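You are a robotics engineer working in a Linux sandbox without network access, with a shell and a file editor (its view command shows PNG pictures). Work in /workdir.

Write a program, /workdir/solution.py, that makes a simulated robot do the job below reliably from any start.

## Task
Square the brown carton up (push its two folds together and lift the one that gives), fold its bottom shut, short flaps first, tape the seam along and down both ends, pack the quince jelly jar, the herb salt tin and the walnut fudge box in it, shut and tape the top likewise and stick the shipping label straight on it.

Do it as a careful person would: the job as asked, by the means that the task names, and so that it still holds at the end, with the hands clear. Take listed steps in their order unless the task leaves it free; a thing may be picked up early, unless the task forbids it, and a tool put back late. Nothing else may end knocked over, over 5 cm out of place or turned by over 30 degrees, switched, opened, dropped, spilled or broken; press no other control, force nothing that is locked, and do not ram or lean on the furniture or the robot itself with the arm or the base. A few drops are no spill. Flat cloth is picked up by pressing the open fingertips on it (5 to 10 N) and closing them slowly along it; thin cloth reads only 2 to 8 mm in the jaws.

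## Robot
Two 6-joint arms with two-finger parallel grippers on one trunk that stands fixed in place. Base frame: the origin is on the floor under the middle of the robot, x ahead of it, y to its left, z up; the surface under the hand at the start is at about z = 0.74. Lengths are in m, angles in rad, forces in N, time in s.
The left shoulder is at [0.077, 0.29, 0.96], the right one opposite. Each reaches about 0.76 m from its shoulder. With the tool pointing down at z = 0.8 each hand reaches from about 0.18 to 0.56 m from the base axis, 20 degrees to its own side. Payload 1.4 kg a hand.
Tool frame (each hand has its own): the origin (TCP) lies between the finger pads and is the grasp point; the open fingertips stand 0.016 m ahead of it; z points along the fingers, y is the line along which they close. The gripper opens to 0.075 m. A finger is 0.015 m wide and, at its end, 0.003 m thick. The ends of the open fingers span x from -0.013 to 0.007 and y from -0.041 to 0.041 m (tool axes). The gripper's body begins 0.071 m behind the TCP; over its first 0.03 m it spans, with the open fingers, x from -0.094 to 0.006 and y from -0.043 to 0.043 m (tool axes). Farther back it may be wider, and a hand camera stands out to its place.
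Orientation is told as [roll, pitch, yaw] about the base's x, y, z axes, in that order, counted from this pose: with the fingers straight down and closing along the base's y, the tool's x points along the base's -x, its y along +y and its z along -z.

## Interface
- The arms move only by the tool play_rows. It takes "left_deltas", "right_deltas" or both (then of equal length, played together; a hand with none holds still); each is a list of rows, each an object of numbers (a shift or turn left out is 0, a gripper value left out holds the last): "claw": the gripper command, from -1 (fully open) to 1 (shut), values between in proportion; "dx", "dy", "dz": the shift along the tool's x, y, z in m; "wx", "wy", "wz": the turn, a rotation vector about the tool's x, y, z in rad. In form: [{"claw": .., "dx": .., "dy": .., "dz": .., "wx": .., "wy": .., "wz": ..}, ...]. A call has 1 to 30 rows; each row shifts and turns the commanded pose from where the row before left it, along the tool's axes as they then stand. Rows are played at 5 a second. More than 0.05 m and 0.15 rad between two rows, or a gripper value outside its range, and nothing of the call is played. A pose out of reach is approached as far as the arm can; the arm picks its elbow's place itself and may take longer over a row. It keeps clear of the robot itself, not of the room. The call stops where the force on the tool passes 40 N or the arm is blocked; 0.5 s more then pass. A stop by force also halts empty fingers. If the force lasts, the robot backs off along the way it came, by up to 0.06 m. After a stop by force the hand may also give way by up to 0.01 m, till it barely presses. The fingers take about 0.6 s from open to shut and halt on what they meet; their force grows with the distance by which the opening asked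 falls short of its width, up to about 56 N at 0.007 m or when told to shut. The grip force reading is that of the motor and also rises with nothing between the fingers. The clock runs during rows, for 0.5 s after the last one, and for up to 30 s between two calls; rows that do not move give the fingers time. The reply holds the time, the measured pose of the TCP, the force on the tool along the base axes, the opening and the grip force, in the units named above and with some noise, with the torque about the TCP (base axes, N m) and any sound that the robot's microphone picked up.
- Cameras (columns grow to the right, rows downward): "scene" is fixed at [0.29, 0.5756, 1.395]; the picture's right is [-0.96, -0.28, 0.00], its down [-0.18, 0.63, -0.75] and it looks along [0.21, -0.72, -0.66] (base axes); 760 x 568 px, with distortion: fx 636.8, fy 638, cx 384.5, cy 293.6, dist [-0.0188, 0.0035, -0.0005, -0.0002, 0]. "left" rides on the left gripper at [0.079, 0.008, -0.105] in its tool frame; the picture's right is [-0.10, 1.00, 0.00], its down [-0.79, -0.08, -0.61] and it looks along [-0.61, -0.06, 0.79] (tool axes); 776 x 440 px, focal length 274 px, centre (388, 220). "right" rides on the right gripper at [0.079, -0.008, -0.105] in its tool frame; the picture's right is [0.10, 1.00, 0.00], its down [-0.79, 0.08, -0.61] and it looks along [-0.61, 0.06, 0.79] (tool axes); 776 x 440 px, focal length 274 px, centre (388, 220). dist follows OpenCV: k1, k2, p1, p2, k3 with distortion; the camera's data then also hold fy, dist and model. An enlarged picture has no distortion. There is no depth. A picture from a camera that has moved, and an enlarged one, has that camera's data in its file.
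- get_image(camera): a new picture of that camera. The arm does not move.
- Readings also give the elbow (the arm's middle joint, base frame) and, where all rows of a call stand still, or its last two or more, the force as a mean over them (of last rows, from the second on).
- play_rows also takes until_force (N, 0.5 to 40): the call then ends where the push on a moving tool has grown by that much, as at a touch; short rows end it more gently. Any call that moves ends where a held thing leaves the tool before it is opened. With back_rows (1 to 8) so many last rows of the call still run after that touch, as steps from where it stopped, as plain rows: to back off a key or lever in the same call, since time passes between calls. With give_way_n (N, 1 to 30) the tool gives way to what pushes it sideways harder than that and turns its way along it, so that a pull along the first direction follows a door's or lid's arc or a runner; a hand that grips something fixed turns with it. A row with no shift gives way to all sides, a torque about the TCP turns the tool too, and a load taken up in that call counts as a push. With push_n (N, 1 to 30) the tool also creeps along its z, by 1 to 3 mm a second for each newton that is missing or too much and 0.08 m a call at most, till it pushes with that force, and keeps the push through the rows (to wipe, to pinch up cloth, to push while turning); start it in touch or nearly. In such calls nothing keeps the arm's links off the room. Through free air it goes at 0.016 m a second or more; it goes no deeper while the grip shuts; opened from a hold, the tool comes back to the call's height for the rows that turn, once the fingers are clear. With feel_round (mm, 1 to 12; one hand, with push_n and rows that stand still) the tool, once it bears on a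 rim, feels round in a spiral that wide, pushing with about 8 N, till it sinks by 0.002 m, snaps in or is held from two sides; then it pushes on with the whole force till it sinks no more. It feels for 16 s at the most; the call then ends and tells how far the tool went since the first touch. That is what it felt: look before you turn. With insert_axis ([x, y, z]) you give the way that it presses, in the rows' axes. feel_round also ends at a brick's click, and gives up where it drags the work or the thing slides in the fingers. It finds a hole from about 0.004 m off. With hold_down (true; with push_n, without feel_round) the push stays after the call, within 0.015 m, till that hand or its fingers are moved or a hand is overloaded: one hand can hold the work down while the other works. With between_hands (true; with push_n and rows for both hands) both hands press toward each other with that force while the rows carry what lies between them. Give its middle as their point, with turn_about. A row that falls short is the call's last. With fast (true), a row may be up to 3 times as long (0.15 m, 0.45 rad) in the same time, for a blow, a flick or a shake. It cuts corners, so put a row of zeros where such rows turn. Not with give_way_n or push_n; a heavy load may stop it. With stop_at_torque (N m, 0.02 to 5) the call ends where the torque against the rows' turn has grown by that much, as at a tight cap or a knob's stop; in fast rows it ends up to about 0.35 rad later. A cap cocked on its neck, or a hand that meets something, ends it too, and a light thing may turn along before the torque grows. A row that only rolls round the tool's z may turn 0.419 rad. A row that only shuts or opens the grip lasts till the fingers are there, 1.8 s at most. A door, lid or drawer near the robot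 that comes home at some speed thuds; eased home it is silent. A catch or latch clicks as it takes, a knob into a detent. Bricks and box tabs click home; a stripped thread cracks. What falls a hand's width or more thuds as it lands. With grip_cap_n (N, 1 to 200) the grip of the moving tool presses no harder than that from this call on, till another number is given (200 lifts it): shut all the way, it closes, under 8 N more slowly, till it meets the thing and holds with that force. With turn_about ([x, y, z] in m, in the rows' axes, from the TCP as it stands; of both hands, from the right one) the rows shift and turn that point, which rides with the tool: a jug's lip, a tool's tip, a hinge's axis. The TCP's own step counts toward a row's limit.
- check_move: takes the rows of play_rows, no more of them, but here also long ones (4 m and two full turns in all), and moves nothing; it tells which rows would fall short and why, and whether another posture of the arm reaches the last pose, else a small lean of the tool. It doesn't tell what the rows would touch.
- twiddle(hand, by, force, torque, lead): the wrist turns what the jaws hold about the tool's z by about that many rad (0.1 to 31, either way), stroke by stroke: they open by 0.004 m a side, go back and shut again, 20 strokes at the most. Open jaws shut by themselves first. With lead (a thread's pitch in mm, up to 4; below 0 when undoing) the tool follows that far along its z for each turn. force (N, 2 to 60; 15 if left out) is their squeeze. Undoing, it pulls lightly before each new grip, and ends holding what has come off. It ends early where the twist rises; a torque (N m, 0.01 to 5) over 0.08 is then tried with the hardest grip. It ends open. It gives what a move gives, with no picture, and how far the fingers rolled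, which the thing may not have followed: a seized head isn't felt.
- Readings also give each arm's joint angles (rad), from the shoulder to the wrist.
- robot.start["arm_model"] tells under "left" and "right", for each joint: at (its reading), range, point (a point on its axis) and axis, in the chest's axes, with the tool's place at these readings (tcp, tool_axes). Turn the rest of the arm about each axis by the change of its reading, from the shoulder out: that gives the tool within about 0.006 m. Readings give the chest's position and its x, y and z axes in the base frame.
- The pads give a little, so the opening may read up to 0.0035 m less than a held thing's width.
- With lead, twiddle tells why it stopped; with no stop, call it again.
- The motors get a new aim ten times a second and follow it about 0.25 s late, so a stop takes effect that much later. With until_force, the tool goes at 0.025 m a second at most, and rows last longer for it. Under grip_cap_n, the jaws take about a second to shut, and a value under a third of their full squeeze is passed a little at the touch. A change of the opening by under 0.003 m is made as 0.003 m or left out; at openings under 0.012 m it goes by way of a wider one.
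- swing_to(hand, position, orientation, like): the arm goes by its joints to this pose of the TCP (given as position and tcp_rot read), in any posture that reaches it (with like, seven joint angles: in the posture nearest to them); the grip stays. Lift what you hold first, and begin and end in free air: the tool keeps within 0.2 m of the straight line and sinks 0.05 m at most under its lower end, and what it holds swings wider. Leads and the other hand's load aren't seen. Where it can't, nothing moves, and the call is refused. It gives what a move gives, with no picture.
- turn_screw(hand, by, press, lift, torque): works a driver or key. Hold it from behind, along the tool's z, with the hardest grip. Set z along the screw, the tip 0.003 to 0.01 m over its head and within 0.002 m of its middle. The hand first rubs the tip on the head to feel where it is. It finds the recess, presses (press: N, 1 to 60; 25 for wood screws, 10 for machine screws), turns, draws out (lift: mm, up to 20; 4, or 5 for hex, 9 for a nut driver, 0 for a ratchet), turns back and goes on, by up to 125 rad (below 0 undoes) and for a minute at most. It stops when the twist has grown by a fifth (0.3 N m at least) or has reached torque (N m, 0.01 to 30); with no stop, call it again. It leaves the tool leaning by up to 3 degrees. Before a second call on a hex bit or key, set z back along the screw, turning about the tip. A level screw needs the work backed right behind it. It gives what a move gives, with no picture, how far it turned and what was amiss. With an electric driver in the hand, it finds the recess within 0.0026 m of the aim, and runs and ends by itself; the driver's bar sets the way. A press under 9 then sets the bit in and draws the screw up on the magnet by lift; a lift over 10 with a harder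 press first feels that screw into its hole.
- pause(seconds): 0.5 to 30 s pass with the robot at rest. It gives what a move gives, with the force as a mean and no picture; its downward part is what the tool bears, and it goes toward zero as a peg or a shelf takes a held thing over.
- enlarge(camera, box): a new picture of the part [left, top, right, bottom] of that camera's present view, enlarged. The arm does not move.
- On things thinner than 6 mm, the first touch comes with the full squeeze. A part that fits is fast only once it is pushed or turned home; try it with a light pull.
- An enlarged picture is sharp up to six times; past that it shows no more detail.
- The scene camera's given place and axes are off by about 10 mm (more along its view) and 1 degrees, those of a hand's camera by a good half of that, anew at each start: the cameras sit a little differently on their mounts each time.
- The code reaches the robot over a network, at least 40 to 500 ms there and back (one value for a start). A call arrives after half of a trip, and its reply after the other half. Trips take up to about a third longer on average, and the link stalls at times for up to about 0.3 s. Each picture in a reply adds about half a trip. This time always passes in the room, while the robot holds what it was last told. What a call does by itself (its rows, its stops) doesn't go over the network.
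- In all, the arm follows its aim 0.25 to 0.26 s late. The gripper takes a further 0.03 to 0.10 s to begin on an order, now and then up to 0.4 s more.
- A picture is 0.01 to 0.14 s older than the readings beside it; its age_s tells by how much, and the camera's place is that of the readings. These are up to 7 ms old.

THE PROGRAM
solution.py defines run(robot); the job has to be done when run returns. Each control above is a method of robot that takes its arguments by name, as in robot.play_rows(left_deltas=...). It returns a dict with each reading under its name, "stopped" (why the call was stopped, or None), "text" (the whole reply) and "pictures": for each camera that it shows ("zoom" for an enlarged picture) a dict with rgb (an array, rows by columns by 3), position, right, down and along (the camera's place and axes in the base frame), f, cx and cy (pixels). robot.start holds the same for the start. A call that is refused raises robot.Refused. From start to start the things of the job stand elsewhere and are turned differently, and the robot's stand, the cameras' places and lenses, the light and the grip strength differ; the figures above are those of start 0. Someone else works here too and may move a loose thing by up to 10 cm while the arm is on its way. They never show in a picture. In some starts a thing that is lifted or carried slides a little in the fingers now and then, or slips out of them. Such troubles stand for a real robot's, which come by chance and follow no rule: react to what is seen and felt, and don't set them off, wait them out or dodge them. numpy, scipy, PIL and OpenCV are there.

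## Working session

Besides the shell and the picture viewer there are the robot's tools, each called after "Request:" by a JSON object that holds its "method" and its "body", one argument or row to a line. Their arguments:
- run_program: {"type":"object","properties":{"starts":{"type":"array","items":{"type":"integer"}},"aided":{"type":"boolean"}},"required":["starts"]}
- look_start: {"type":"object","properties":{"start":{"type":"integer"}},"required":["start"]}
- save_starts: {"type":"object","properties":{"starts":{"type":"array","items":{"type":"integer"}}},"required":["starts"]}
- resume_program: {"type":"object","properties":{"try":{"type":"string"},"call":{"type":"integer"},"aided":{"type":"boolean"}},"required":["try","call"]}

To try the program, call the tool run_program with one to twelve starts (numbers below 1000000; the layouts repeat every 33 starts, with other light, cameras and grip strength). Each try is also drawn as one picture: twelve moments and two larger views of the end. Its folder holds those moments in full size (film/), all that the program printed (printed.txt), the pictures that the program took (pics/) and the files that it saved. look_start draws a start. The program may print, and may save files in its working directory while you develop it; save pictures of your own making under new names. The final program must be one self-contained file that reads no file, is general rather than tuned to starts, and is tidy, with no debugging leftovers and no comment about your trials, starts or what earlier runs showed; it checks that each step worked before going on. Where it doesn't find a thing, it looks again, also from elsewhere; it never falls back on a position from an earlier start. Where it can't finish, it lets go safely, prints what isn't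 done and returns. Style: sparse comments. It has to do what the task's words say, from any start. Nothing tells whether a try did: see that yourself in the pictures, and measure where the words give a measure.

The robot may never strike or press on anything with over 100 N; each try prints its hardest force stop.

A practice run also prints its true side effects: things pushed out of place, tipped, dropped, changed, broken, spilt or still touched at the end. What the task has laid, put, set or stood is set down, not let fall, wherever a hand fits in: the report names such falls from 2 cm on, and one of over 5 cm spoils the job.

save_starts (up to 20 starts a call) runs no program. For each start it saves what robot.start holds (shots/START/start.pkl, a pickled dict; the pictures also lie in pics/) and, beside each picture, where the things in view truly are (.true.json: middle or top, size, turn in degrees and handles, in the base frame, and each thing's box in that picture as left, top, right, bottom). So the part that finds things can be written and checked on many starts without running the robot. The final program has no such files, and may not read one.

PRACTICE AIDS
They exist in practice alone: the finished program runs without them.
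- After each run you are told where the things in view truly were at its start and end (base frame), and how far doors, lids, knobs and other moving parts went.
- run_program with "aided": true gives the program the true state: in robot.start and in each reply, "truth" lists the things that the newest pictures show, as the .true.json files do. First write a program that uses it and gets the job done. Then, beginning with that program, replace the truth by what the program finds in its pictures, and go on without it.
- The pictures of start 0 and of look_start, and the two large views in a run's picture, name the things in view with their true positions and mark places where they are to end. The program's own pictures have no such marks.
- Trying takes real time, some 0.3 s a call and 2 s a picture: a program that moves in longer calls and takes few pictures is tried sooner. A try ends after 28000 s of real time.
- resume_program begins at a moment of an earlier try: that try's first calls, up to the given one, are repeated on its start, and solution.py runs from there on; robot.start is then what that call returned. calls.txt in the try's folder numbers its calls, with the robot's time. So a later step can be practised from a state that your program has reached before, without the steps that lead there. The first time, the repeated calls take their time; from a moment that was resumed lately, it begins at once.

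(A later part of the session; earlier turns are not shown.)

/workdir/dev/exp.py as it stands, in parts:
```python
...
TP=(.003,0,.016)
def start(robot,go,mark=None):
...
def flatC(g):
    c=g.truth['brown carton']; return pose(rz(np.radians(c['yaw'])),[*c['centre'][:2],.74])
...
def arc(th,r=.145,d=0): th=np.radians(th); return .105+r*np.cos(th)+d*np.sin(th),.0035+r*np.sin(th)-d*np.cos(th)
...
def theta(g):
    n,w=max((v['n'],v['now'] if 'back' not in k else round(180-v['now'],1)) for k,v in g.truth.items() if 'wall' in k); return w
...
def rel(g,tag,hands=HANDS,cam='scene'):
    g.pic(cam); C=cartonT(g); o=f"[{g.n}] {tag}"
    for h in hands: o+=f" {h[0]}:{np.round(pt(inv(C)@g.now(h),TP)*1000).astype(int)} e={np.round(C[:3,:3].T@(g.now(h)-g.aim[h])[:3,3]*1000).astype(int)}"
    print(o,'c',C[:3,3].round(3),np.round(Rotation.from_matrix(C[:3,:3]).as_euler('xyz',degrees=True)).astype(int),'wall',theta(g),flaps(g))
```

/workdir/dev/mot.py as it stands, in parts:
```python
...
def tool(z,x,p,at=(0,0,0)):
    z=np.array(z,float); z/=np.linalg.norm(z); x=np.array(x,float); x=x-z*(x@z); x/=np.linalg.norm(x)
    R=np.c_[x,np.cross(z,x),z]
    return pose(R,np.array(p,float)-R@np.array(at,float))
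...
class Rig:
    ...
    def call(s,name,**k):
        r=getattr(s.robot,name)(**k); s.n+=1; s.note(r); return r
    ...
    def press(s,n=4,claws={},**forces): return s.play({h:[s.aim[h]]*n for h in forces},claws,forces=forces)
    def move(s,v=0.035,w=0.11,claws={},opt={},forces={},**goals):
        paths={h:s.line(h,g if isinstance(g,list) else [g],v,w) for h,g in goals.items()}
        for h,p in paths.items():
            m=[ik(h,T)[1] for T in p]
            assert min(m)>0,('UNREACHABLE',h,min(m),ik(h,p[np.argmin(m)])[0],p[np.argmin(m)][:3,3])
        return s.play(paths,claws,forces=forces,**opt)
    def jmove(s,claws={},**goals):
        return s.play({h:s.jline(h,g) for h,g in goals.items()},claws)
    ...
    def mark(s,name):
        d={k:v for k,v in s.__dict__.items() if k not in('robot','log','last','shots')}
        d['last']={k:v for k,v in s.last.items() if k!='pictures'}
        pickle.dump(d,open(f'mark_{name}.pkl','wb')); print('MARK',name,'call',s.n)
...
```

```bash
cd /workdir; ls; ls runs | tail -5; cat solution.py
```

```text
dev
pics
runs
shots
solution.py
start0
tmp
021_start3
022_start3
023_start3
024_start3
025_start3
import sys; sys.path.insert(0,'/workdir/dev')
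from exp import *
def run(robot): start(robot,go)
def go(g):
    C=flatC(g); ex=C[:3,0]; ey=C[:3,1]
    def P(y,z): return C@tool([.45,.15,-1],[-.55,.83,0],[.0,y,z],(.006,0,.016))
    def R(t,out=0,up=0,y=-.072):
        a=np.radians(np.interp(t,[2,5,18,100],[22,23,40,40])); x,z=arc(t,np.interp(t,[15,50],[.145,.128])-.0035*(y<-.05),d=.0035)
        return C@tool([-np.sin(a),0,-np.cos(a)],[0,-1,0],[x+out,y,z+up],(.003,-.0375,.011))
    def L(x,z): return C@tool([.3,.2,-1],[-.5,-.85,0],[x,-.035,z],TP)
    g.at['right']=np.array([.003,-.0375,.011])
    g.home('left',pose(DOWN,[.33,.1,.95])); g.home('right',pose(DOWN,[.33,-.25,.95]))
    g.jmove(left=P(-.14,.08),right=R(2,.01,.1),claws={'left':1,'right':-1})
    g.move(left=P(-.138,.012),right=R(2,.01,.015))
    g.move(left=P(-.136,.007),right=R(2,.006),v=.005); rel(g,'before')
    g.move(left=P(-.119,.007),v=.005); rel(g,'in')
    g.move(left=P(-.12,.003),v=.005,forces={'left':-7*ez}); rel(g,'pin'); g.pic('left'); C=cartonT(g)
    g.move(right=R(2),v=.005,forces={'right':-2*ex-.4*ey}); rel(g,'touch')
    for a,b in ((2,12),(12,22),(22,32)):
        g.move(right=[R(t) for t in np.linspace(a,b,12)[1:]],v=.012,w=.08); rel(g,f'arc {b}')
        if theta(g)<4: return
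    g.move(right=[R(t,.004) for t in np.linspace(32,14,6)[1:]],v=.01,forces={'right':0*ez}); rel(g,'lowered')
    g.press(left=0*ez)
    g.move(left=P(-.14,.02),v=.01); rel(g,'pin off')
    g.mark('cracked'); C=cartonT(g); t=theta(g)
    g.move(left=P(-.15,.05),right=R(t,.01,-.008,-.02)); g.jmove(left=L(-.125,.06)); g.move(left=L(-.125,.015)); g.move(left=[L(-.12,.002),L(-.11,.001)],right=R(t,0,0,-.02),v=.006); rel(g,'left fold'); g.pic('right')
    for a,b,S in ((t,t+15,4),(t+15,60,2),(60,90,1),(90,100,1)):
        g.move(right=[R(t,y=-.02) for t in np.linspace(a,b,12)[1:]],v=.012,w=.08,forces={'right':-S*ex,'left':S*ex-ez}); rel(g,f'arc {b}')
        if theta(g)<4: return
    g.mark('arc100'); g.pic('left'); g.pic('right')
    g.press(right=0*ez,left=0*ez); rel(g,'no ff')
    g.move(right=[R(t,.01,y=-.02) for t in np.linspace(100,50,6)],v=.01); rel(g,'let go')
    g.call('pause',seconds=3); rel(g,'later')
```

```bash
cd /workdir; cat dev/kin.py dev/mot.py dev/exp.py
```

```text
import numpy as np
from scipy.spatial.transform import Rotation
SIDE = {'left': -1.0, 'right': 1.0}
LO = np.array([-2.583, -1.536, 0.035, -1.536, 0.035, -2.059])
HI = np.array([3.019, 2.059, 3.054, 1.536, 3.107, 2.059])
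UPPER, FORE, BEND, WRIST = 0.264, 0.2523, 0.2402, 0.0737
TIP = np.array([0.0442, 0.0, 0.1665])
DOWN = np.diag([-1.0, 1.0, -1.0])
def rx(a):
    c, s = np.cos(a), np.sin(a); return np.array([[1, 0, 0], [0, c, -s], [0, s, c]])
def ry(a):
    c, s = np.cos(a), np.sin(a); return np.array([[c, 0, s], [0, 1, 0], [-s, 0, c]])
def rz(a):
    c, s = np.cos(a), np.sin(a); return np.array([[c, -s, 0], [s, c, 0], [0, 0, 1]])
def rotv(v): return Rotation.from_rotvec(v).as_matrix()
def logr(R): return Rotation.from_matrix(R).as_rotvec()
def pose(R, p):
    T = np.eye(4); T[:3, :3] = R; T[:3, 3] = p; return T
def inv(T): return pose(T[:3, :3].T, -T[:3, :3].T @ T[:3, 3])
def rpy(r): return rz(r[2]) @ ry(r[1]) @ rx(r[0]) @ DOWN
def chain(hand, q):
    s = SIDE[hand]
    H = rz(s * q[0]); base = np.array([0.06, -0.3 * s, 0.96])
    sh = base + H[:, 0] * 0.02
    el = sh + H @ ry(q[1])[:, 2] * UPPER
    wr = el + H @ ry(q[1] + q[2] - BEND)[:, 2] * FORE
    F = H @ ry(q[1] + q[2] + q[3])
    p6 = wr + F[:, 2] * WRIST
    R = F @ rx(s * (q[4] - np.pi / 2)) @ rz(s * q[5])
    axes = np.array([[0, 0, s], H[:, 1], H[:, 1], H[:, 1], s * F[:, 0], s * R[:, 2]])
    return pose(R, p6 + R @ TIP), np.array([base, sh, el, wr, p6, p6]), axes
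def fk(hand, q): return chain(hand, q)[0]
def jac(hand, q):
    T, pts, ax = chain(hand, q)
    return np.vstack([np.cross(ax, T[:3, 3] - pts).T, ax.T])
def ik(hand, T):
    s = SIDE[hand]; R = T[:3, :3]
    d = T[:3, 3] - R @ TIP - np.array([0.06, -0.3 * s, 0.96])
    psi = np.arctan2(d[1], d[0])
    Q = rz(-psi) @ R
    a = np.arcsin(np.clip(-Q[1, 2], -1, 1)); th = np.arctan2(Q[0, 2], Q[2, 2])
    if th < -0.8: th += 2 * np.pi
    M = rx(-a) @ ry(-th) @ Q
    r = np.hypot(d[0], d[1]) - 0.02 - WRIST * np.sin(th); z = d[2] - WRIST * np.cos(th)
    L = np.hypot(r, z)
    b = np.arccos(np.clip((L * L - UPPER ** 2 - FORE ** 2) / (2 * UPPER * FORE), -1, 1))
    q2 = np.arctan2(r, z) - np.arctan2(FORE * np.sin(b), UPPER + FORE * np.cos(b))
    q = np.array([s * psi, q2, b + BEND, th - q2 - b - BEND, s * a + np.pi / 2, s * np.arctan2(M[1, 0], M[0, 0])])
    margin = min((q - LO).min(), (HI - q).min(), (UPPER + FORE - L) * 10)
    return q, margin
import numpy as np, pickle, os
from kin import *
np.set_printoptions(precision=4,suppress=True,linewidth=220)
HANDS=('left','right')
KP=np.array([80,80,80,10,10,10.])
FRIC=np.array([.005,.019,.016,.012,.011,.009])
_x=pickle.load(open('/workdir/dev/cal3.pkl','rb'))
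CAL3={h:(_x[k:k+6],_x[k+6:k+9],_x[k+9:k+12]) for h,k in (('left',0),('right',12))}
def between(A,B,t):
    return pose(A[:3,:3]@rotv(logr(A[:3,:3].T@B[:3,:3])*t), A[:3,3]+(B[:3,3]-A[:3,3])*t)
def gap(A,B): return np.linalg.norm(A[:3,3]-B[:3,3]), np.linalg.norm(logr(A[:3,:3].T@B[:3,:3]))
def tool(z,x,p,at=(0,0,0)):
    z=np.array(z,float); z/=np.linalg.norm(z); x=np.array(x,float); x=x-z*(x@z); x/=np.linalg.norm(x)
    R=np.c_[x,np.cross(z,x),z]
    return pose(R,np.array(p,float)-R@np.array(at,float))
def tr(x=0,y=0,z=0): return pose(np.eye(3),[x,y,z])
def rot(R): return pose(R,[0,0,0])
def pt(T,p): return np.asarray(p,float)@T[:3,:3].T+T[:3,3]
def camT(p):
    u,_,v=np.linalg.svd(np.c_[p['right'],p['down'],p['along']]); return pose(u@v,p['position'])
class Rig:
    def __init__(s,robot,cal=CAL3):
        s.robot=robot; s.n=0; s.log=[]; s.shots=[]
        s.last=robot.start; s.truth={}
        s.note(robot.start)
        s.off={h:cal[h][0] for h in HANDS}; s.mnt={h:pose(rotv(cal[h][2]),cal[h][1]) for h in HANDS}
        s.cmd={};s.aim={};s.lag={};s.bias={};s.extra={};s.force={};s.at={h:np.array([.003,0,.016]) for h in HANDS}
        if 'left_position' in robot.start:
            for h in HANDS: s.sync(h)
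    def sync(s,h):
        s.cmd[h]=s.read(h); s.aim[h]=s.now(h); s.lag[h]=np.zeros(6); s.bias[h]=np.zeros(6); s.extra[h]=np.zeros(6); s.force[h]=np.zeros(3)
    def note(s,r):
        for t in r.get('truth',[]): s.truth[t['name'].replace('brown carton ','')]=dict(t,n=s.n)
        if 'left_position' in r: s.last=r
    def call(s,name,**k):
        r=getattr(s.robot,name)(**k); s.n+=1; s.note(r); return r
    def read(s,h): return pose(rpy(s.last[h+'_tcp_rot']),s.last[h+'_position'])
    def q(s,h): return ik(h,s.read(h))[0]+s.off[h]
    def now(s,h): return fk(h,s.q(h))
    def rec(s,tag):
        s.log.append(dict(n=s.n,tag=tag,cmd=dict(s.cmd),aim=dict(s.aim),lag=dict(s.lag),r={k:v for k,v in s.last.items() if k not in('pictures','truth','arm_model')}))
    def rows(s,h,T,comp):
        q=ik(h,T)[0]; d=q-ik(h,s.aim[h])[0]; s.aim[h]=T
        s.lag[h]=np.clip(s.lag[h]+d/.002,-1,1); s.extra[h]=s.extra[h]*np.exp(-np.abs(d)/.05)
        F=s.force[h]; ff=jac(h,q).T@np.r_[F,np.cross(T[:3,:3]@s.at[h],F)]/KP
        C=fk(h,q-s.off[h]+s.lag[h]*FRIC*comp+s.bias[h]+s.extra[h]+ff); D=inv(s.cmd[h])@C
        v=np.r_[D[:3,3],logr(D[:3,:3])]; k=max(1,np.linalg.norm(v[:3])/.0499,np.linalg.norm(v[3:])/.1499); v/=k
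        s.cmd[h]=s.cmd[h]@pose(rotv(v[3:]),v[:3])
        return dict(zip(('dx','dy','dz','wx','wy','wz'),map(float,v)))
    def play(s,paths,claws={},comp=1.0,forces={},**opt):
        n=max(len(p) for p in paths.values()); F0=dict(s.force)
        for a in range(0,n,30):
            rows={}
            for h,p in paths.items():
                out=[]
                for i in range(a,min(n,a+30)):
                    if h in forces: s.force[h]=F0[h]+(np.array(forces[h],float)-F0[h])*(i+1)/n
                    row=s.rows(h,p[min(i,len(p)-1)],comp)
                    if h in claws: row['claw']=float(claws[h])
                    out.append(row)
                rows[h+'_deltas']=out
            t0=s.last.get('time',0); r=s.call('play_rows',**rows,**opt)
            s.rec('play')
            extra=[l for l in r['text'].split('\n') if l.strip() and not any(l.startswith(k) for k in ('time','left_','right_','chest','left joints','right joints','stopped'))]
            if extra: print('TEXT',s.n,len(out),round(r['time']-t0,1),' / '.join(extra)[:400])
            assert not any('out of reach' in k for k in r),'OUT OF REACH'
            if r['stopped']:
                print('STOP',s.n,r['stopped'])
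                for h in paths: s.sync(h)
                return r['stopped']
    def timed(s,P,v,w,ease=True):
        c=np.r_[0,np.cumsum([max(d/v,a/w,1e-6) for d,a in map(gap,P,P[1:])])]
        for n in range(1,999):
            k=np.arange(n); sp=np.minimum(1,np.minimum((k+1)/2,(n-k)**1.5/8)) if ease else np.ones(n)
            if sp.sum()>=c[-1] or (n>=3 and c[-1]<.3): break
        u=np.interp(np.cumsum(sp)/sp.sum()*c[-1],c,np.arange(len(c)))
        return [between(P[min(int(t),len(P)-2)],P[min(int(t),len(P)-2)+1],t-min(int(t),len(P)-2)) for t in u]
    def line(s,h,goals,v=0.035,w=0.11): return s.timed([s.aim[h]]+goals,v,w)
    def jline(s,h,B,v=0.04,w=0.12):
        qa,_=ik(h,s.aim[h]); qb,m=ik(h,B)
        assert m>0,(h,qb,m)
        return s.timed([fk(h,qa+(qb-qa)*t) for t in np.linspace(0,1,30)],v,w)
    def home(s,h,T):
        C=fk(h,ik(h,T)[0]-s.off[h])
        s.call('swing_to',hand=h,position=C[:3,3].tolist(),orientation=Rotation.from_matrix(C[:3,:3]@DOWN).as_euler('xyz').tolist())
        s.sync(h); s.cmd[h]=C; s.aim[h]=T
    def press(s,n=4,claws={},**forces): return s.play({h:[s.aim[h]]*n for h in forces},claws,forces=forces)
    def move(s,v=0.035,w=0.11,claws={},opt={},forces={},**goals):
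        paths={h:s.line(h,g if isinstance(g,list) else [g],v,w) for h,g in goals.items()}
        for h,p in paths.items():
            m=[ik(h,T)[1] for T in p]
            assert min(m)>0,('UNREACHABLE',h,min(m),ik(h,p[np.argmin(m)])[0],p[np.argmin(m)][:3,3])
        return s.play(paths,claws,forces=forces,**opt)
    def jmove(s,claws={},**goals):
        return s.play({h:s.jline(h,g) for h,g in goals.items()},claws)
    def trim(s,*hands,n=2,tol=.002):
        for i in range(n):
            hs=[h for h in hands if gap(s.now(h),s.aim[h])[0]>tol or gap(s.now(h),s.aim[h])[1]>.015]
            if not hs: return
            for h in hs:
                e=ik(h,s.aim[h])[0]-s.q(h); big=np.abs(e)>.002; same=np.sign(e)*s.lag[h]>.9
                s.extra[h]=np.where(big,np.where(same,s.extra[h]+e,0),s.extra[h]); s.lag[h]=np.where(big,np.sign(e),s.lag[h])
            s.play({h:[s.aim[h]]*2 for h in hs})
    def grip(s,h,c,**opt): return s.play({h:[s.aim[h]]},{h:c},**opt)
    def shot(s,cam,p):
        p=dict(p); T=camT(p)
        if cam!='scene': T=s.now(cam)@s.mnt[cam]@inv(s.read(cam))@T
        p['T']=T; p['cam']=cam; p['n']=s.n; p['hands']={h:s.now(h) for h in HANDS}; p['truth']={k:v for k,v in s.truth.items() if v['n']==s.n}
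        s.shots.append(p); return p
    def pic(s,cam): return s.shot(cam,s.call('get_image',camera=cam)['pictures'][cam])
    def zoom(s,cam,box): return s.shot(cam,s.call('enlarge',camera=cam,box=[int(b) for b in box])['pictures']['zoom'])
    def zoomat(s,P,size):
        p=s.scene; X=pt(inv(camT(p)),P); u=X[:2]/X[2]*p['f']+[p['cx'],p['cy']]; w=size/X[2]*p['f']/2
        u=np.clip(u,[w,w*.75],[760-w,568-w*.75])
        return s.zoom('scene',[u[0]-w,u[1]-w*.75,u[0]+w,u[1]+w*.75])
    def show(s,tag,hands=HANDS):
        o=f'[{s.n}] {tag}'
        for h in hands:
            T=s.now(h); C=s.aim[h]
            o+=f' | {h[0]} p={T[:3,3].round(3)} e={np.round((T[:3,3]-C[:3,3])*1000).astype(int)} er={np.round(np.degrees(logr(T[:3,:3]@C[:3,:3].T))).astype(int)} F={np.round(s.last[h+"_force"]).astype(int)} w={s.last[h+"_width"]}'
        print(o)
    def state(s):
        o=''
        for k,t in s.truth.items():
            if t['n']==s.n:
                if 'now' in t: o+=f" {''.join(w[0] for w in k.split())}={t['now']:.0f}"
                elif k in('brown carton','red tape gun'): o+=f" {k[-6:]}={t['centre']},y{t['yaw']:.0f},t{t['tilt']}"
        print('    ',o)
    def save(s,name='log'):
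        pickle.dump((s.log,s.shots),open(name+'.pkl','wb'))
    def mark(s,name):
        d={k:v for k,v in s.__dict__.items() if k not in('robot','log','last','shots')}
        d['last']={k:v for k,v in s.last.items() if k!='pictures'}
        pickle.dump(d,open(f'mark_{name}.pkl','wb')); print('MARK',name,'call',s.n)
    def load(s,path):
        s.__dict__.update(pickle.load(open(path,'rb')))
from vis import *
TP=(.003,0,.016)
def start(robot,go,mark=None):
    g=Rig(robot)
    if mark and not os.environ.get('DRY'): g.load(mark)
    elif mark:
        g.load(mark); robot.T=dict(g.cmd)
    else:
        g.scene={k:v for k,v in robot.start['pictures']['scene'].items() if k!='rgb'}
    try: go(g)
    finally: g.save()
def flatC(g):
    c=g.truth['brown carton']; return pose(rz(np.radians(c['yaw'])),[*c['centre'][:2],.74])
def look(g,tag,hands=HANDS,cam='scene'): g.show(tag,hands); g.pic(cam); g.state()
def brief(g,tag,hands=HANDS):
    g.pic('scene'); t=g.truth; c=t['brown carton']
    o=f"[{g.n}] {tag}"
    for h in hands: o+=f" {h[0]}:e={np.round((g.now(h)-g.aim[h])[:3,3]*1000).astype(int)} F={np.round(g.last[h+'_force']).astype(int)}"
    w=[v['now'] if 'back' not in k else 180-v['now'] for k,v in t.items() if 'wall' in k and v['n']==g.n]
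    print(o,'c',c['centre'],c['yaw'],c['tilt'],'wall',w[:1])

ez=np.array([0,0,1.])
def arc(th,r=.145,d=0): th=np.radians(th); return .105+r*np.cos(th)+d*np.sin(th),.0035+r*np.sin(th)-d*np.cos(th)
def fresh(g):
    n=max(t['n'] for t in g.truth.values() if 'now' in t); return {k:t for k,t in g.truth.items() if t['n']==n}
def theta(g):
    n,w=max((v['n'],v['now'] if 'back' not in k else round(180-v['now'],1)) for k,v in g.truth.items() if 'wall' in k); return w
def cartonT(g):
    th=np.radians(theta(g)); u=np.array([np.cos(th),0,np.sin(th)]); n=np.array([np.sin(th),0,-np.cos(th)]); X=np.array([1.,0,0]); Y=np.array([0,1.,0])
    mid={'front':np.array([0,0,.00175]),'right':[.105,0,.0035]+.0725*u+.00175*n,'back':[0,0,.00525]+.145*u,'left':[-.105,0,.0035]+.0725*u-.00175*n}
    ax={'front':-X,'right':-u,'back':X,'left':u}; P=[];Q=[];A=[];B=[]
    for k,t in fresh(g).items():
        w=k.split()
        if k=='brown carton': P.append(mid['front']); Q.append(t['centre'])
        elif w[-1]=='wall': P.append(mid[w[0]]); Q.append(t['centre']); A.append(-Y); B.append(t['axis'])
        elif w[-1]=='flap':
            s=1 if w[1]=='top' else -1
            P.append(mid[w[0]]+Y*s*(.053 if w[0] in('front','back') else .049)); Q.append(t['pivot']); A.append(-s*ax[w[0]]); B.append(t['axis'])
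    P,Q=np.array(P),np.array(Q); R=Rotation.align_vectors(np.r_[Q-Q.mean(0),np.array(B)*.07],np.r_[P-P.mean(0),np.array(A)*.07])[0].as_matrix()
    return pose(R,Q.mean(0)-R@P.mean(0))
def flaps(g): return ' '.join(f"{k.split()[0][0]}{k.split()[1][0]}={t['now']:.0f}" for k,t in sorted(fresh(g).items(),key=lambda a:a[0].split()[::-1]) if 'flap' in k and abs(t['now'])>1.5)
def rel(g,tag,hands=HANDS,cam='scene'):
    g.pic(cam); C=cartonT(g); o=f"[{g.n}] {tag}"
    for h in hands: o+=f" {h[0]}:{np.round(pt(inv(C)@g.now(h),TP)*1000).astype(int)} e={np.round(C[:3,:3].T@(g.now(h)-g.aim[h])[:3,3]*1000).astype(int)}"
    print(o,'c',C[:3,3].round(3),np.round(Rotation.from_matrix(C[:3,:3]).as_euler('xyz',degrees=True)).astype(int),'wall',theta(g),flaps(g))
```

Request:
{"method": "run_program", "body": {
  "starts": [3],
  "aided": true
}}

```text
start 3: the program ran to its end; ended at 62 s after 46 calls; force stops 0; side effects: parcel right is still touched; parcel left is still touched; picture: runs/026_start3/film.png
truly, at the start (base frame, m): brown carton middle [0.445, -0.167, 0.742], turned -90.0 degrees; quince jelly jar middle [0.446, 0.01, 0.777], turned -90.0 degrees; brown carton inside top [0.398, -0.167, 0.816], turned -90.0 degrees; herb salt tin middle [0.446, 0.11, 0.77], turned -90.0 degrees; walnut fudge box middle [0.317, 0.093, 0.758], turned 64.0 degrees; shipping label middle [0.559, 0.05, 0.815], turned -90.0 degrees; brown carton left bottom flap middle [0.359, -0.135, 0.748], turned to 0.0 degrees (shut 90.0, open 0.0); brown carton front bottom flap middle [0.355, -0.167, 0.742], turned to 0.0 degrees (shut 90.0, open 0.0); brown carton left wall middle [0.445, -0.135, 0.748], turned to 2.0 degrees (shut 90.0, open 0.0); brown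 carton back bottom flap middle [0.355, -0.312, 0.751], turned to 0.0 degrees (shut 90.0, open 0.0); brown carton right bottom flap middle [0.359, -0.345, 0.744], turned to -0.0 degrees (shut 90.0, open 0.0); brown carton back wall middle [0.445, -0.312, 0.751], turned to 178.0 degrees (shut 90.0, open 0.0); brown carton left top flap middle [0.532, -0.135, 0.748], turned to 0.0 degrees (shut 90.0, open 0.0); brown carton front top flap middle [0.536, -0.167, 0.742], turned to 0.0 degrees (shut 90.0, open 0.0); brown carton right wall middle [0.445, -0.345, 0.744], turned to 2.0 degrees (shut 90.0, open 0.0); label stand middle [0.589, 0.05, 0.777], turned -90.0 degrees
truly, at the end (base frame, m): brown carton middle [0.451, -0.158, 0.764], turned -89.0 degrees; quince jelly jar middle [0.446, 0.01, 0.777], turned -90.0 degrees; brown carton inside top [0.404, -0.143, 0.837], turned -89.0 degrees; herb salt tin middle [0.446, 0.11, 0.77], turned -90.0 degrees; walnut fudge box middle [0.317, 0.093, 0.758], turned 64.0 degrees; shipping label middle [0.559, 0.05, 0.815], turned -90.0 degrees; brown carton right wall middle [0.455, -0.323, 0.826], turned to 19.3 degrees (shut 90.0, open 0.0); brown carton back wall middle [0.454, -0.28, 0.845], turned to 160.7 degrees (shut 90.0, open 0.0); brown carton right bottom flap middle [0.369, -0.325, 0.826], turned to 0.6 degrees (shut 90.0, open 0.0); brown carton left wall middle [0.45, -0.116, 0.783], turned to 19.3 degrees (shut 90.0, open 0.0); brown carton left bottom flap middle [0.364, -0.118, 0.783], turned to 0.1 degrees (shut 90.0, open 0.0); brown carton back bottom flap middle [0.364, -0.283, 0.845], turned to 0.0 degrees (shut 90.0, open 0.0); brown carton front bottom flap middle [0.361, -0.16, 0.764], turned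 to -0.1 degrees (shut 90.0, open 0.0); brown carton back top flap middle [0.544, -0.278, 0.845], turned to 0.0 degrees (shut 90.0, open 0.0); brown carton left top flap middle [0.536, -0.114, 0.783], turned to 0.0 degrees (shut 90.0, open 0.0); label stand middle [0.589, 0.05, 0.777], turned -90.0 degrees
truly, parts that move: brown carton left bottom flap turns from 90 (shut) to 0 (open) degrees: 0 at the start, 0 to 0.1 on the way, 0.1 at the end; brown carton front bottom flap turns from 90 (shut) to 0 (open) degrees: 0 at the start, -1.2 to 0 on the way, -0.1 at the end; brown carton left wall turns from 90 (shut) to 0 (open) degrees: 2 at the start, 2 to 33.8 on the way, 19.3 at the end; brown carton back bottom flap turns from 90 (shut) to 0 (open) degrees: 0 at the start, 0 to 0 on the way, 0 at the end; brown carton right bottom flap turns from 90 (shut) to 0 (open) degrees: -0 at the start, -0.1 to 0.9 on the way, 0.6 at the end; brown carton back wall turns from 90 (shut) to 0 (open) degrees: 178 at the start, 146.2 to 178 on the way, 160.7 at the end; brown carton left top flap turns from 90 (shut) to 0 (open) degrees: 0 at the start, 0 to 0 on the way, 0 at the end; brown carton front top flap turns from 90 (shut) to 0 (open) degrees: 0 at the start, 0 to 0 on the way, 0 at the end
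[6] before l:[   1 -140    7] e=[ 0 -1  0] r:[215 -74  14] e=[ 0 -1  0] c [ 0.445 -0.167  0.74 ] [  0   0 -90] wall 2.0 
[8] in l:[   4 -126    8] e=[ 1 -3  1] r:[216 -73  14] e=[ 0 -1  0] c [ 0.447 -0.167  0.74 ] [  0   0 -90] wall 2.0 
[10] pin l:[   2 -129    2] e=[-1 -4 -1] r:[216 -73  14] e=[ 0 -1  0] c [ 0.447 -0.167  0.74 ] [  0   0 -90] wall 2.0 
[13] touch l:[   2 -129    2] e=[-1 -4 -1] r:[209 -74  15] e=[-1 -2  0] c [ 0.447 -0.167  0.74 ] [  0   0 -91] wall 2.0 
[15] arc 12 l:[   2 -129    2] e=[-1 -4 -1] r:[211 -74  42] e=[ 1 -2 -3] c [ 0.447 -0.167  0.74 ] [  0   0 -91] wall 10.8 
[17] arc 22 l:[   1 -128    0] e=[-1 -4 -1] r:[209 -74  60] e=[  6   0 -11] c [ 0.447 -0.167  0.741] [  0   0 -90] wall 16.3 
[19] arc 32 l:[   1 -128    2] e=[-1 -4 -1] r:[199 -74  82] e=[11 -1 -8] c [ 0.447 -0.167  0.74 ] [  0   0 -90] wall 25.8 
[21] lowered l:[   1 -128    2] e=[-1 -4 -1] r:[212 -76  48] e=[-1 -3 -4] c [ 0.447 -0.167  0.74 ] [  0   0 -90] wall 11.1 
[24] pin off l:[  -1 -143   14] e=[-2 -1 -6] r:[213 -76  47] e=[-1 -3 -4] c [ 0.447 -0.167  0.74 ] [  0   0 -90] wall 10.8 
MARK cracked call 24
[29] left fold l:[-110  -35    1] e=[-1  0  0] r:[214 -26  36] e=[ 0 -4 -6] c [ 0.448 -0.165  0.741] [  0   0 -90] wall 7.9 
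[32] arc 25.8 l:[-109  -38    0] e=[-6 -2 -1] r:[209 -26  44] e=[-6 -4 -3] c [ 0.448 -0.159  0.752] [  0  -6 -90] wall 11.8 
[34] arc 60 l:[-111  -38    2] e=[-6 -2  1] r:[170 -27  38] e=[-7 -3  0] c [ 0.449 -0.154  0.777] [  0 -20 -89] wall 12.7 
[36] arc 90 l:[-111  -37    2] e=[-7 -2  2] r:[145 -24  63] e=[18  1 -6] c [ 0.45  -0.151  0.78 ] [  0 -22 -89] wall 27.2 
[38] arc 100 l:[-111  -37    2] e=[-13  -1   3] r:[138 -24  68] e=[ 28   2 -12] c [ 0.451 -0.145  0.777] [  0 -20 -89] wall 32.8 
MARK arc100 call 38
[42] no ff l:[-111  -38    1] e=[-15  -1   4] r:[137 -23  69] e=[ 27   1 -14] c [ 0.451 -0.145  0.776] [  0 -19 -89] wall 33.8 
[44] let go l:[-111  -36    3] e=[-6  0  1] r:[192 -28  56] e=[0 0 0] c [ 0.451 -0.158  0.763] [  0 -13 -89] wall 19.3 
[46] later l:[-111  -36    3] e=[-5  0  1] r:[193 -28  56] e=[0 0 0] c [ 0.451 -0.158  0.763] [  0 -13 -89] wall 19.3
```

View /workdir/runs/026_start3/film.png

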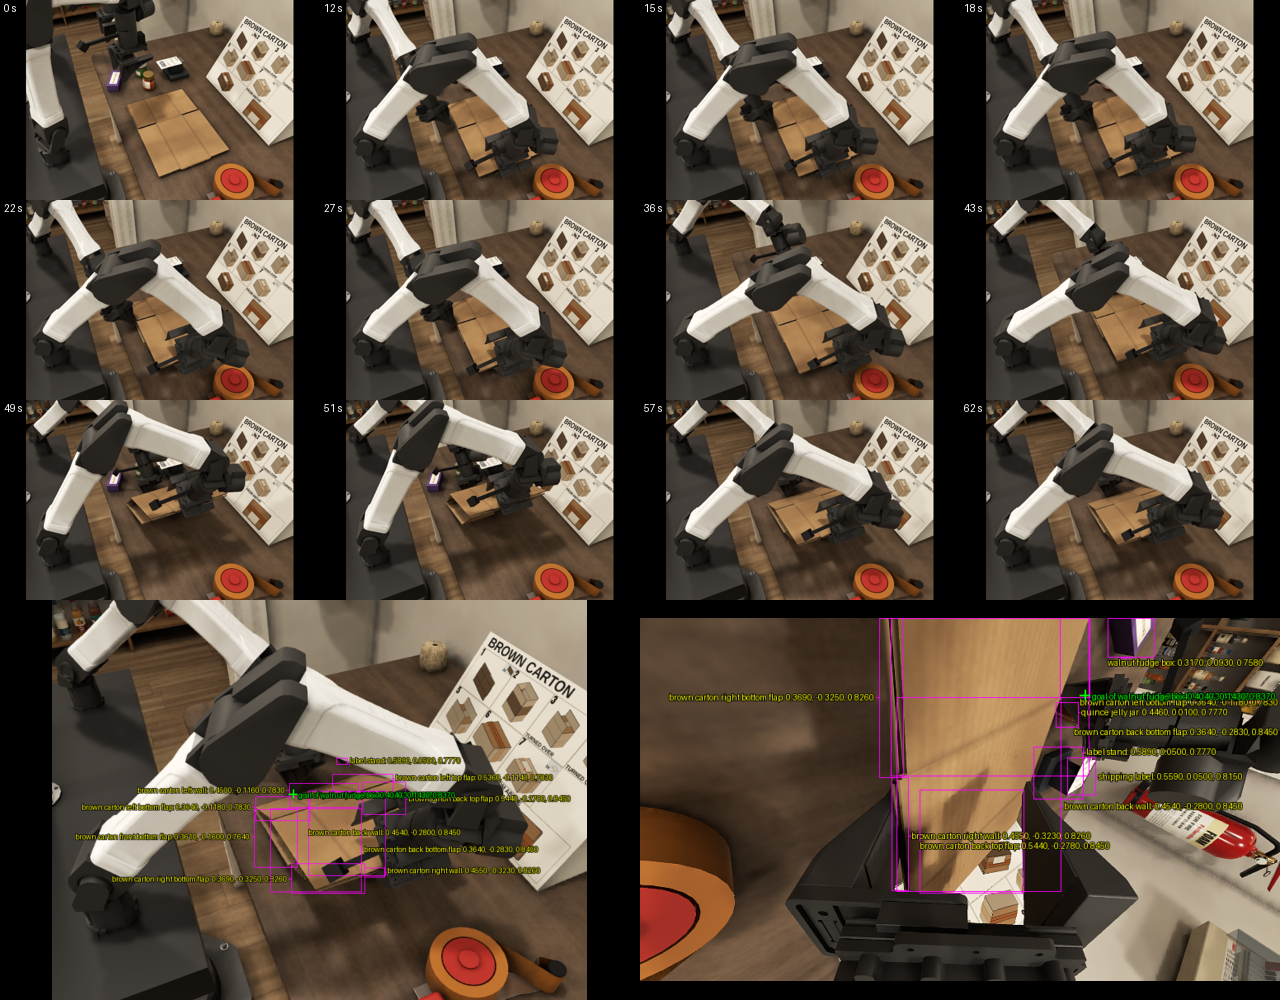

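```bash
cd /workdir; cat tmp/dry.sh; cat dev/dry.py; cat > solution.py <<'E'
import sys; sys.path.insert(0,'/workdir/dev')
from exp import *
def run(robot): start(robot,go,'/workdir/runs/026_start3/mark_cracked.pkl')
def go(g):
    C=flatC(g); ex=C[:3,0]; ey=C[:3,1]
    def R0(t,out=0,up=0,y=-.072):
        a=np.radians(40); x,z=arc(t,.1415,d=.0035)
        return C@tool([-np.sin(a),0,-np.cos(a)],[0,-1,0],[x+out,y,z+up],(.003,-.0375,.011))
    def R(t,out=0,up=0,y=-.02,sh=0):
        a=np.radians(8); x,z=arc(t,.145,d=.0035)
        return C@tool([-np.sin(a),0,-np.cos(a)],[0,-1,0],[x+out+sh,y,z+up],(.003,.004,.004))
    def L(x,z): return C@tool([.55,.2,-1],[-.3,-.85,0],[x,-.035,z],TP)
    g.at['right']=np.array([.003,.004,.004])
    g.move(left=C@tool([.45,.15,-1],[-.55,.83,0],[.0,-.15,.05],(.006,0,.016)),right=R0(6,.015,-.002),v=.01)
    g.move(right=R0(6,.02,.05)); 
    g.jmove(left=L(-.12,.06),right=R(8,.015,.05),claws={'right':1}); g.move(left=L(-.12,.015),right=R(8,.01,0)); g.move(left=[L(-.116,.002),L(-.11,.001)],right=R(8),v=.006); rel(g,'folds')
    g.mark('folds')
    for S in (3,6,9,12):
        g.press(left=S*ex-ez,right=-S*ex+.3*ez); rel(g,f'S {S}')
        if theta(g)>14: break
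    t=8
    for b in (20,30,40,55,70,85,100,112):
        d=np.array([.21+.145*np.cos(np.radians(b)),0,.145*np.sin(np.radians(b))]); d=C[:3,:3]@d/np.linalg.norm(d)
        S=np.interp(b,[20,60,100],[10,7,4])
        g.move(right=[R(t,sh=t*.0003) for t in np.linspace(t,b,6)[1:]],left=L(-.11+b*.0003,.001),v=.012,w=.08,forces={'right':-S*d+.5*ez,'left':S*ex-ez}); rel(g,f'arc {b}'); t=b
        if theta(g)<4: return
    g.mark('arc100'); g.pic('left'); g.pic('right')
    g.press(right=0*ez,left=0*ez); rel(g,'no ff')
    for b in (90,70,50):
        g.move(right=[R(t,.01,sh=.034) for t in np.linspace(t,b,6)],v=.01); rel(g,'let go'); t=b
    g.call('pause',seconds=3); rel(g,'later')
E
bash tmp/dry.sh 3 30
```

```text
#!/bin/bash
cd /workdir; cp solution.py /tmp/keep.py; sed -i 's/theta(g)<[0-9]*/0/' solution.py; python3 dev/dry.py ${1:-3} 2>&1 | tail -${2:-1} | cut -c1-400; cp /tmp/keep.py solution.py
"""dry run: python3 dev/dry.py START  (kinematic dummy, blank pictures)"""
import sys,os,json,pickle,runpy; sys.path.insert(0,'/workdir/dev')
from kin import *
class Dummy:
    class Refused(Exception): pass
    def __init__(s,n):
        s.start=pickle.load(open(f'/workdir/shots/{n}/start.pkl','rb')); T={}
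        for c in ['scene','left','right']:
            for t in json.load(open(f'/workdir/shots/{n}/pics/000_{c}.true.json'))['things']: T[t['name']]=t
        s.start['truth']=list(T.values())
        s.T={h:pose(rpy(s.start[h+'_tcp_rot']),s.start[h+'_position']) for h in SIDE}; s.t=0; s.w={h:.075 for h in SIDE}
        s.X={}
        for h in SIDE:
            p=s.start['pictures'][h]; s.X[h]=inv(s.T[h])@pose(np.c_[p['right'],p['down'],p['along']],p['position'])
    def reply(s):
        r=dict(stopped=None,text='',time=round(s.t,1),pictures={})
        for h in SIDE:
            r[h+'_position']=list(s.T[h][:3,3]); r[h+'_tcp_rot']=list(Rotation.from_matrix(s.T[h][:3,:3]@DOWN).as_euler('xyz'))
            r[h+'_force']=[0,0,0]; r[h+'_moment']=[0,0,0]; r[h+'_width']=s.w[h]; r[h+'_grip_force']=0
        return r
    def play_rows(s,left_deltas=None,right_deltas=None,**k):
        for h,rows in (('left',left_deltas),('right',right_deltas)):
            for r in rows or []:
                v=np.array([r.get(k,0) for k in ('dx','dy','dz','wx','wy','wz')]); s.T[h]=s.T[h]@pose(rotv(v[3:]),v[:3])
                if 'claw' in r: s.w[h]=round((1-r['claw'])*.0375,4)
        s.t+=.7+.2*len(left_deltas or right_deltas); return s.reply()
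    def swing_to(s,hand,position,orientation): s.T[hand]=pose(rpy(orientation),position); s.t+=2; return s.reply()
    def check_move(s,**k): return dict(text='',stopped=None)
    def pause(s,seconds): s.t+=seconds; return s.reply()
    def get_image(s,camera):
        p=dict(s.start['pictures'][camera])
        if camera in SIDE:
            C=s.T[camera]@s.X[camera]; p.update(position=C[:3,3],right=C[:3,0],down=C[:3,1],along=C[:3,2])
        return dict(stopped=None,pictures={camera:p})
    def enlarge(s,camera,box): return dict(stopped=None,pictures={'zoom':s.get_image(camera)['pictures'][camera]})
if __name__=='__main__':
    os.makedirs('/tmp/dry',exist_ok=True); os.chdir('/tmp/dry'); os.environ['DRY']='1'
    d=Dummy(int(sys.argv[1])); runpy.run_path('/workdir/solution.py')['run'](d); print('dry ok',d.t)
[30] folds l:[-109  -37   -5] e=[ 1 -1 -6] r:[250 -18  11] e=[-2  1  4] c [ 0.447 -0.167  0.74 ] [  0   0 -90] wall 10.8 
MARK folds call 30
[32] S 3 l:[-94 -37   0] e=[15 -2 -1] r:[234 -22  12] e=[-17  -2   5] c [ 0.447 -0.167  0.74 ] [  0   0 -90] wall 10.8 
[34] S 6 l:[-76 -36  12] e=[32  0 10] r:[217 -25  13] e=[-33  -6   6] c [ 0.447 -0.167  0.74 ] [  0   0 -90] wall 10.8 
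[36] S 9 l:[-59 -35  23] e=[48  0 21] r:[201 -30  15] e=[-48  -9   7] c [ 0.447 -0.167  0.74 ] [  0   0 -90] wall 10.8 
[38] S 12 l:[-42 -36  36] e=[64  0 33] r:[185 -34  18] e=[-63 -13  10] c [ 0.447 -0.167  0.74 ] [  0   0 -90] wall 10.8 
[40] arc 20 l:[-47 -36  28] e=[54  0 26] r:[198 -25  50] e=[-51  -5  12] c [ 0.447 -0.167  0.74 ] [  0   0 -90] wall 10.8 
[42] arc 30 l:[-48 -36  25] e=[50  0 23] r:[195 -24  72] e=[-47  -4  11] c [ 0.447 -0.167  0.74 ] [  0   0 -90] wall 10.8 
[44] arc 40 l:[-49 -36  22] e=[46  0 20] r:[188 -22  91] e=[-43  -2  10] c [ 0.447 -0.167  0.74 ] [  0   0 -90] wall 10.8 
[46] arc 55 l:[-51 -36  17] e=[40 -1 16] r:[172 -20 116] e=[-36   0   9] c [ 0.447 -0.167  0.74 ] [  0   0 -90] wall 10.8 
[48] arc 70 l:[-53 -36  13] e=[34 -1 11] r:[151 -20 133] e=[-29   0   7] c [ 0.447 -0.167  0.74 ] [  0   0 -90] wall 10.8 
[50] arc 85 l:[-56 -37   9] e=[27 -1  7] r:[125 -27 136] e=[-24  -7   1] c [ 0.447 -0.167  0.74 ] [  0   0 -90] wall 10.8 
[52] arc 100 l:[-58 -37   4] e=[21 -2  3] r:[ 97 -21 135] e=[-18  -1   0] c [ 0.447 -0.167  0.74 ] [  0   0 -90] wall 10.8 
[54] arc 112 l:[-54 -37   4] e=[21 -2  3] r:[ 73 -25 113] e=[-17  -4 -13] c [ 0.447 -0.167  0.74 ] [  0   0 -90] wall 10.8 
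MARK arc100 call 54
[58] no ff l:[-76 -37  -5] e=[ 0 -1 -6] r:[ 87 -24 117] e=[ -4  -4 -10] c [ 0.447 -0.167  0.74 ] [  0   0 -90] wall 10.8 
[60] let go l:[-76 -37  -5] e=[ 0 -1 -6] r:[157 -20 133] e=[ 1  0 -3] c [ 0.447 -0.167  0.74 ] [  0   0 -90] wall 10.8 
[62] let go l:[-76 -37  -5] e=[ 0 -1 -6] r:[210 -15 121] e=[ 5  4 -4] c [ 0.447 -0.167  0.74 ] [  0   0 -90] wall 10.8 
[64] let go l:[-76 -37  -5] e=[ 0 -1 -6] r:[254 -15  95] e=[ 6  4 -5] c [ 0.447 -0.167  0.74 ] [  0   0 -90] wall 10.8 
[66] later l:[-76 -37  -5] e=[ 0 -1 -6] r:[254 -15  95] e=[ 6  4 -5] c [ 0.447 -0.167  0.74 ] [  0   0 -90] wall 10.8 
dry ok 43.899999999999984
```

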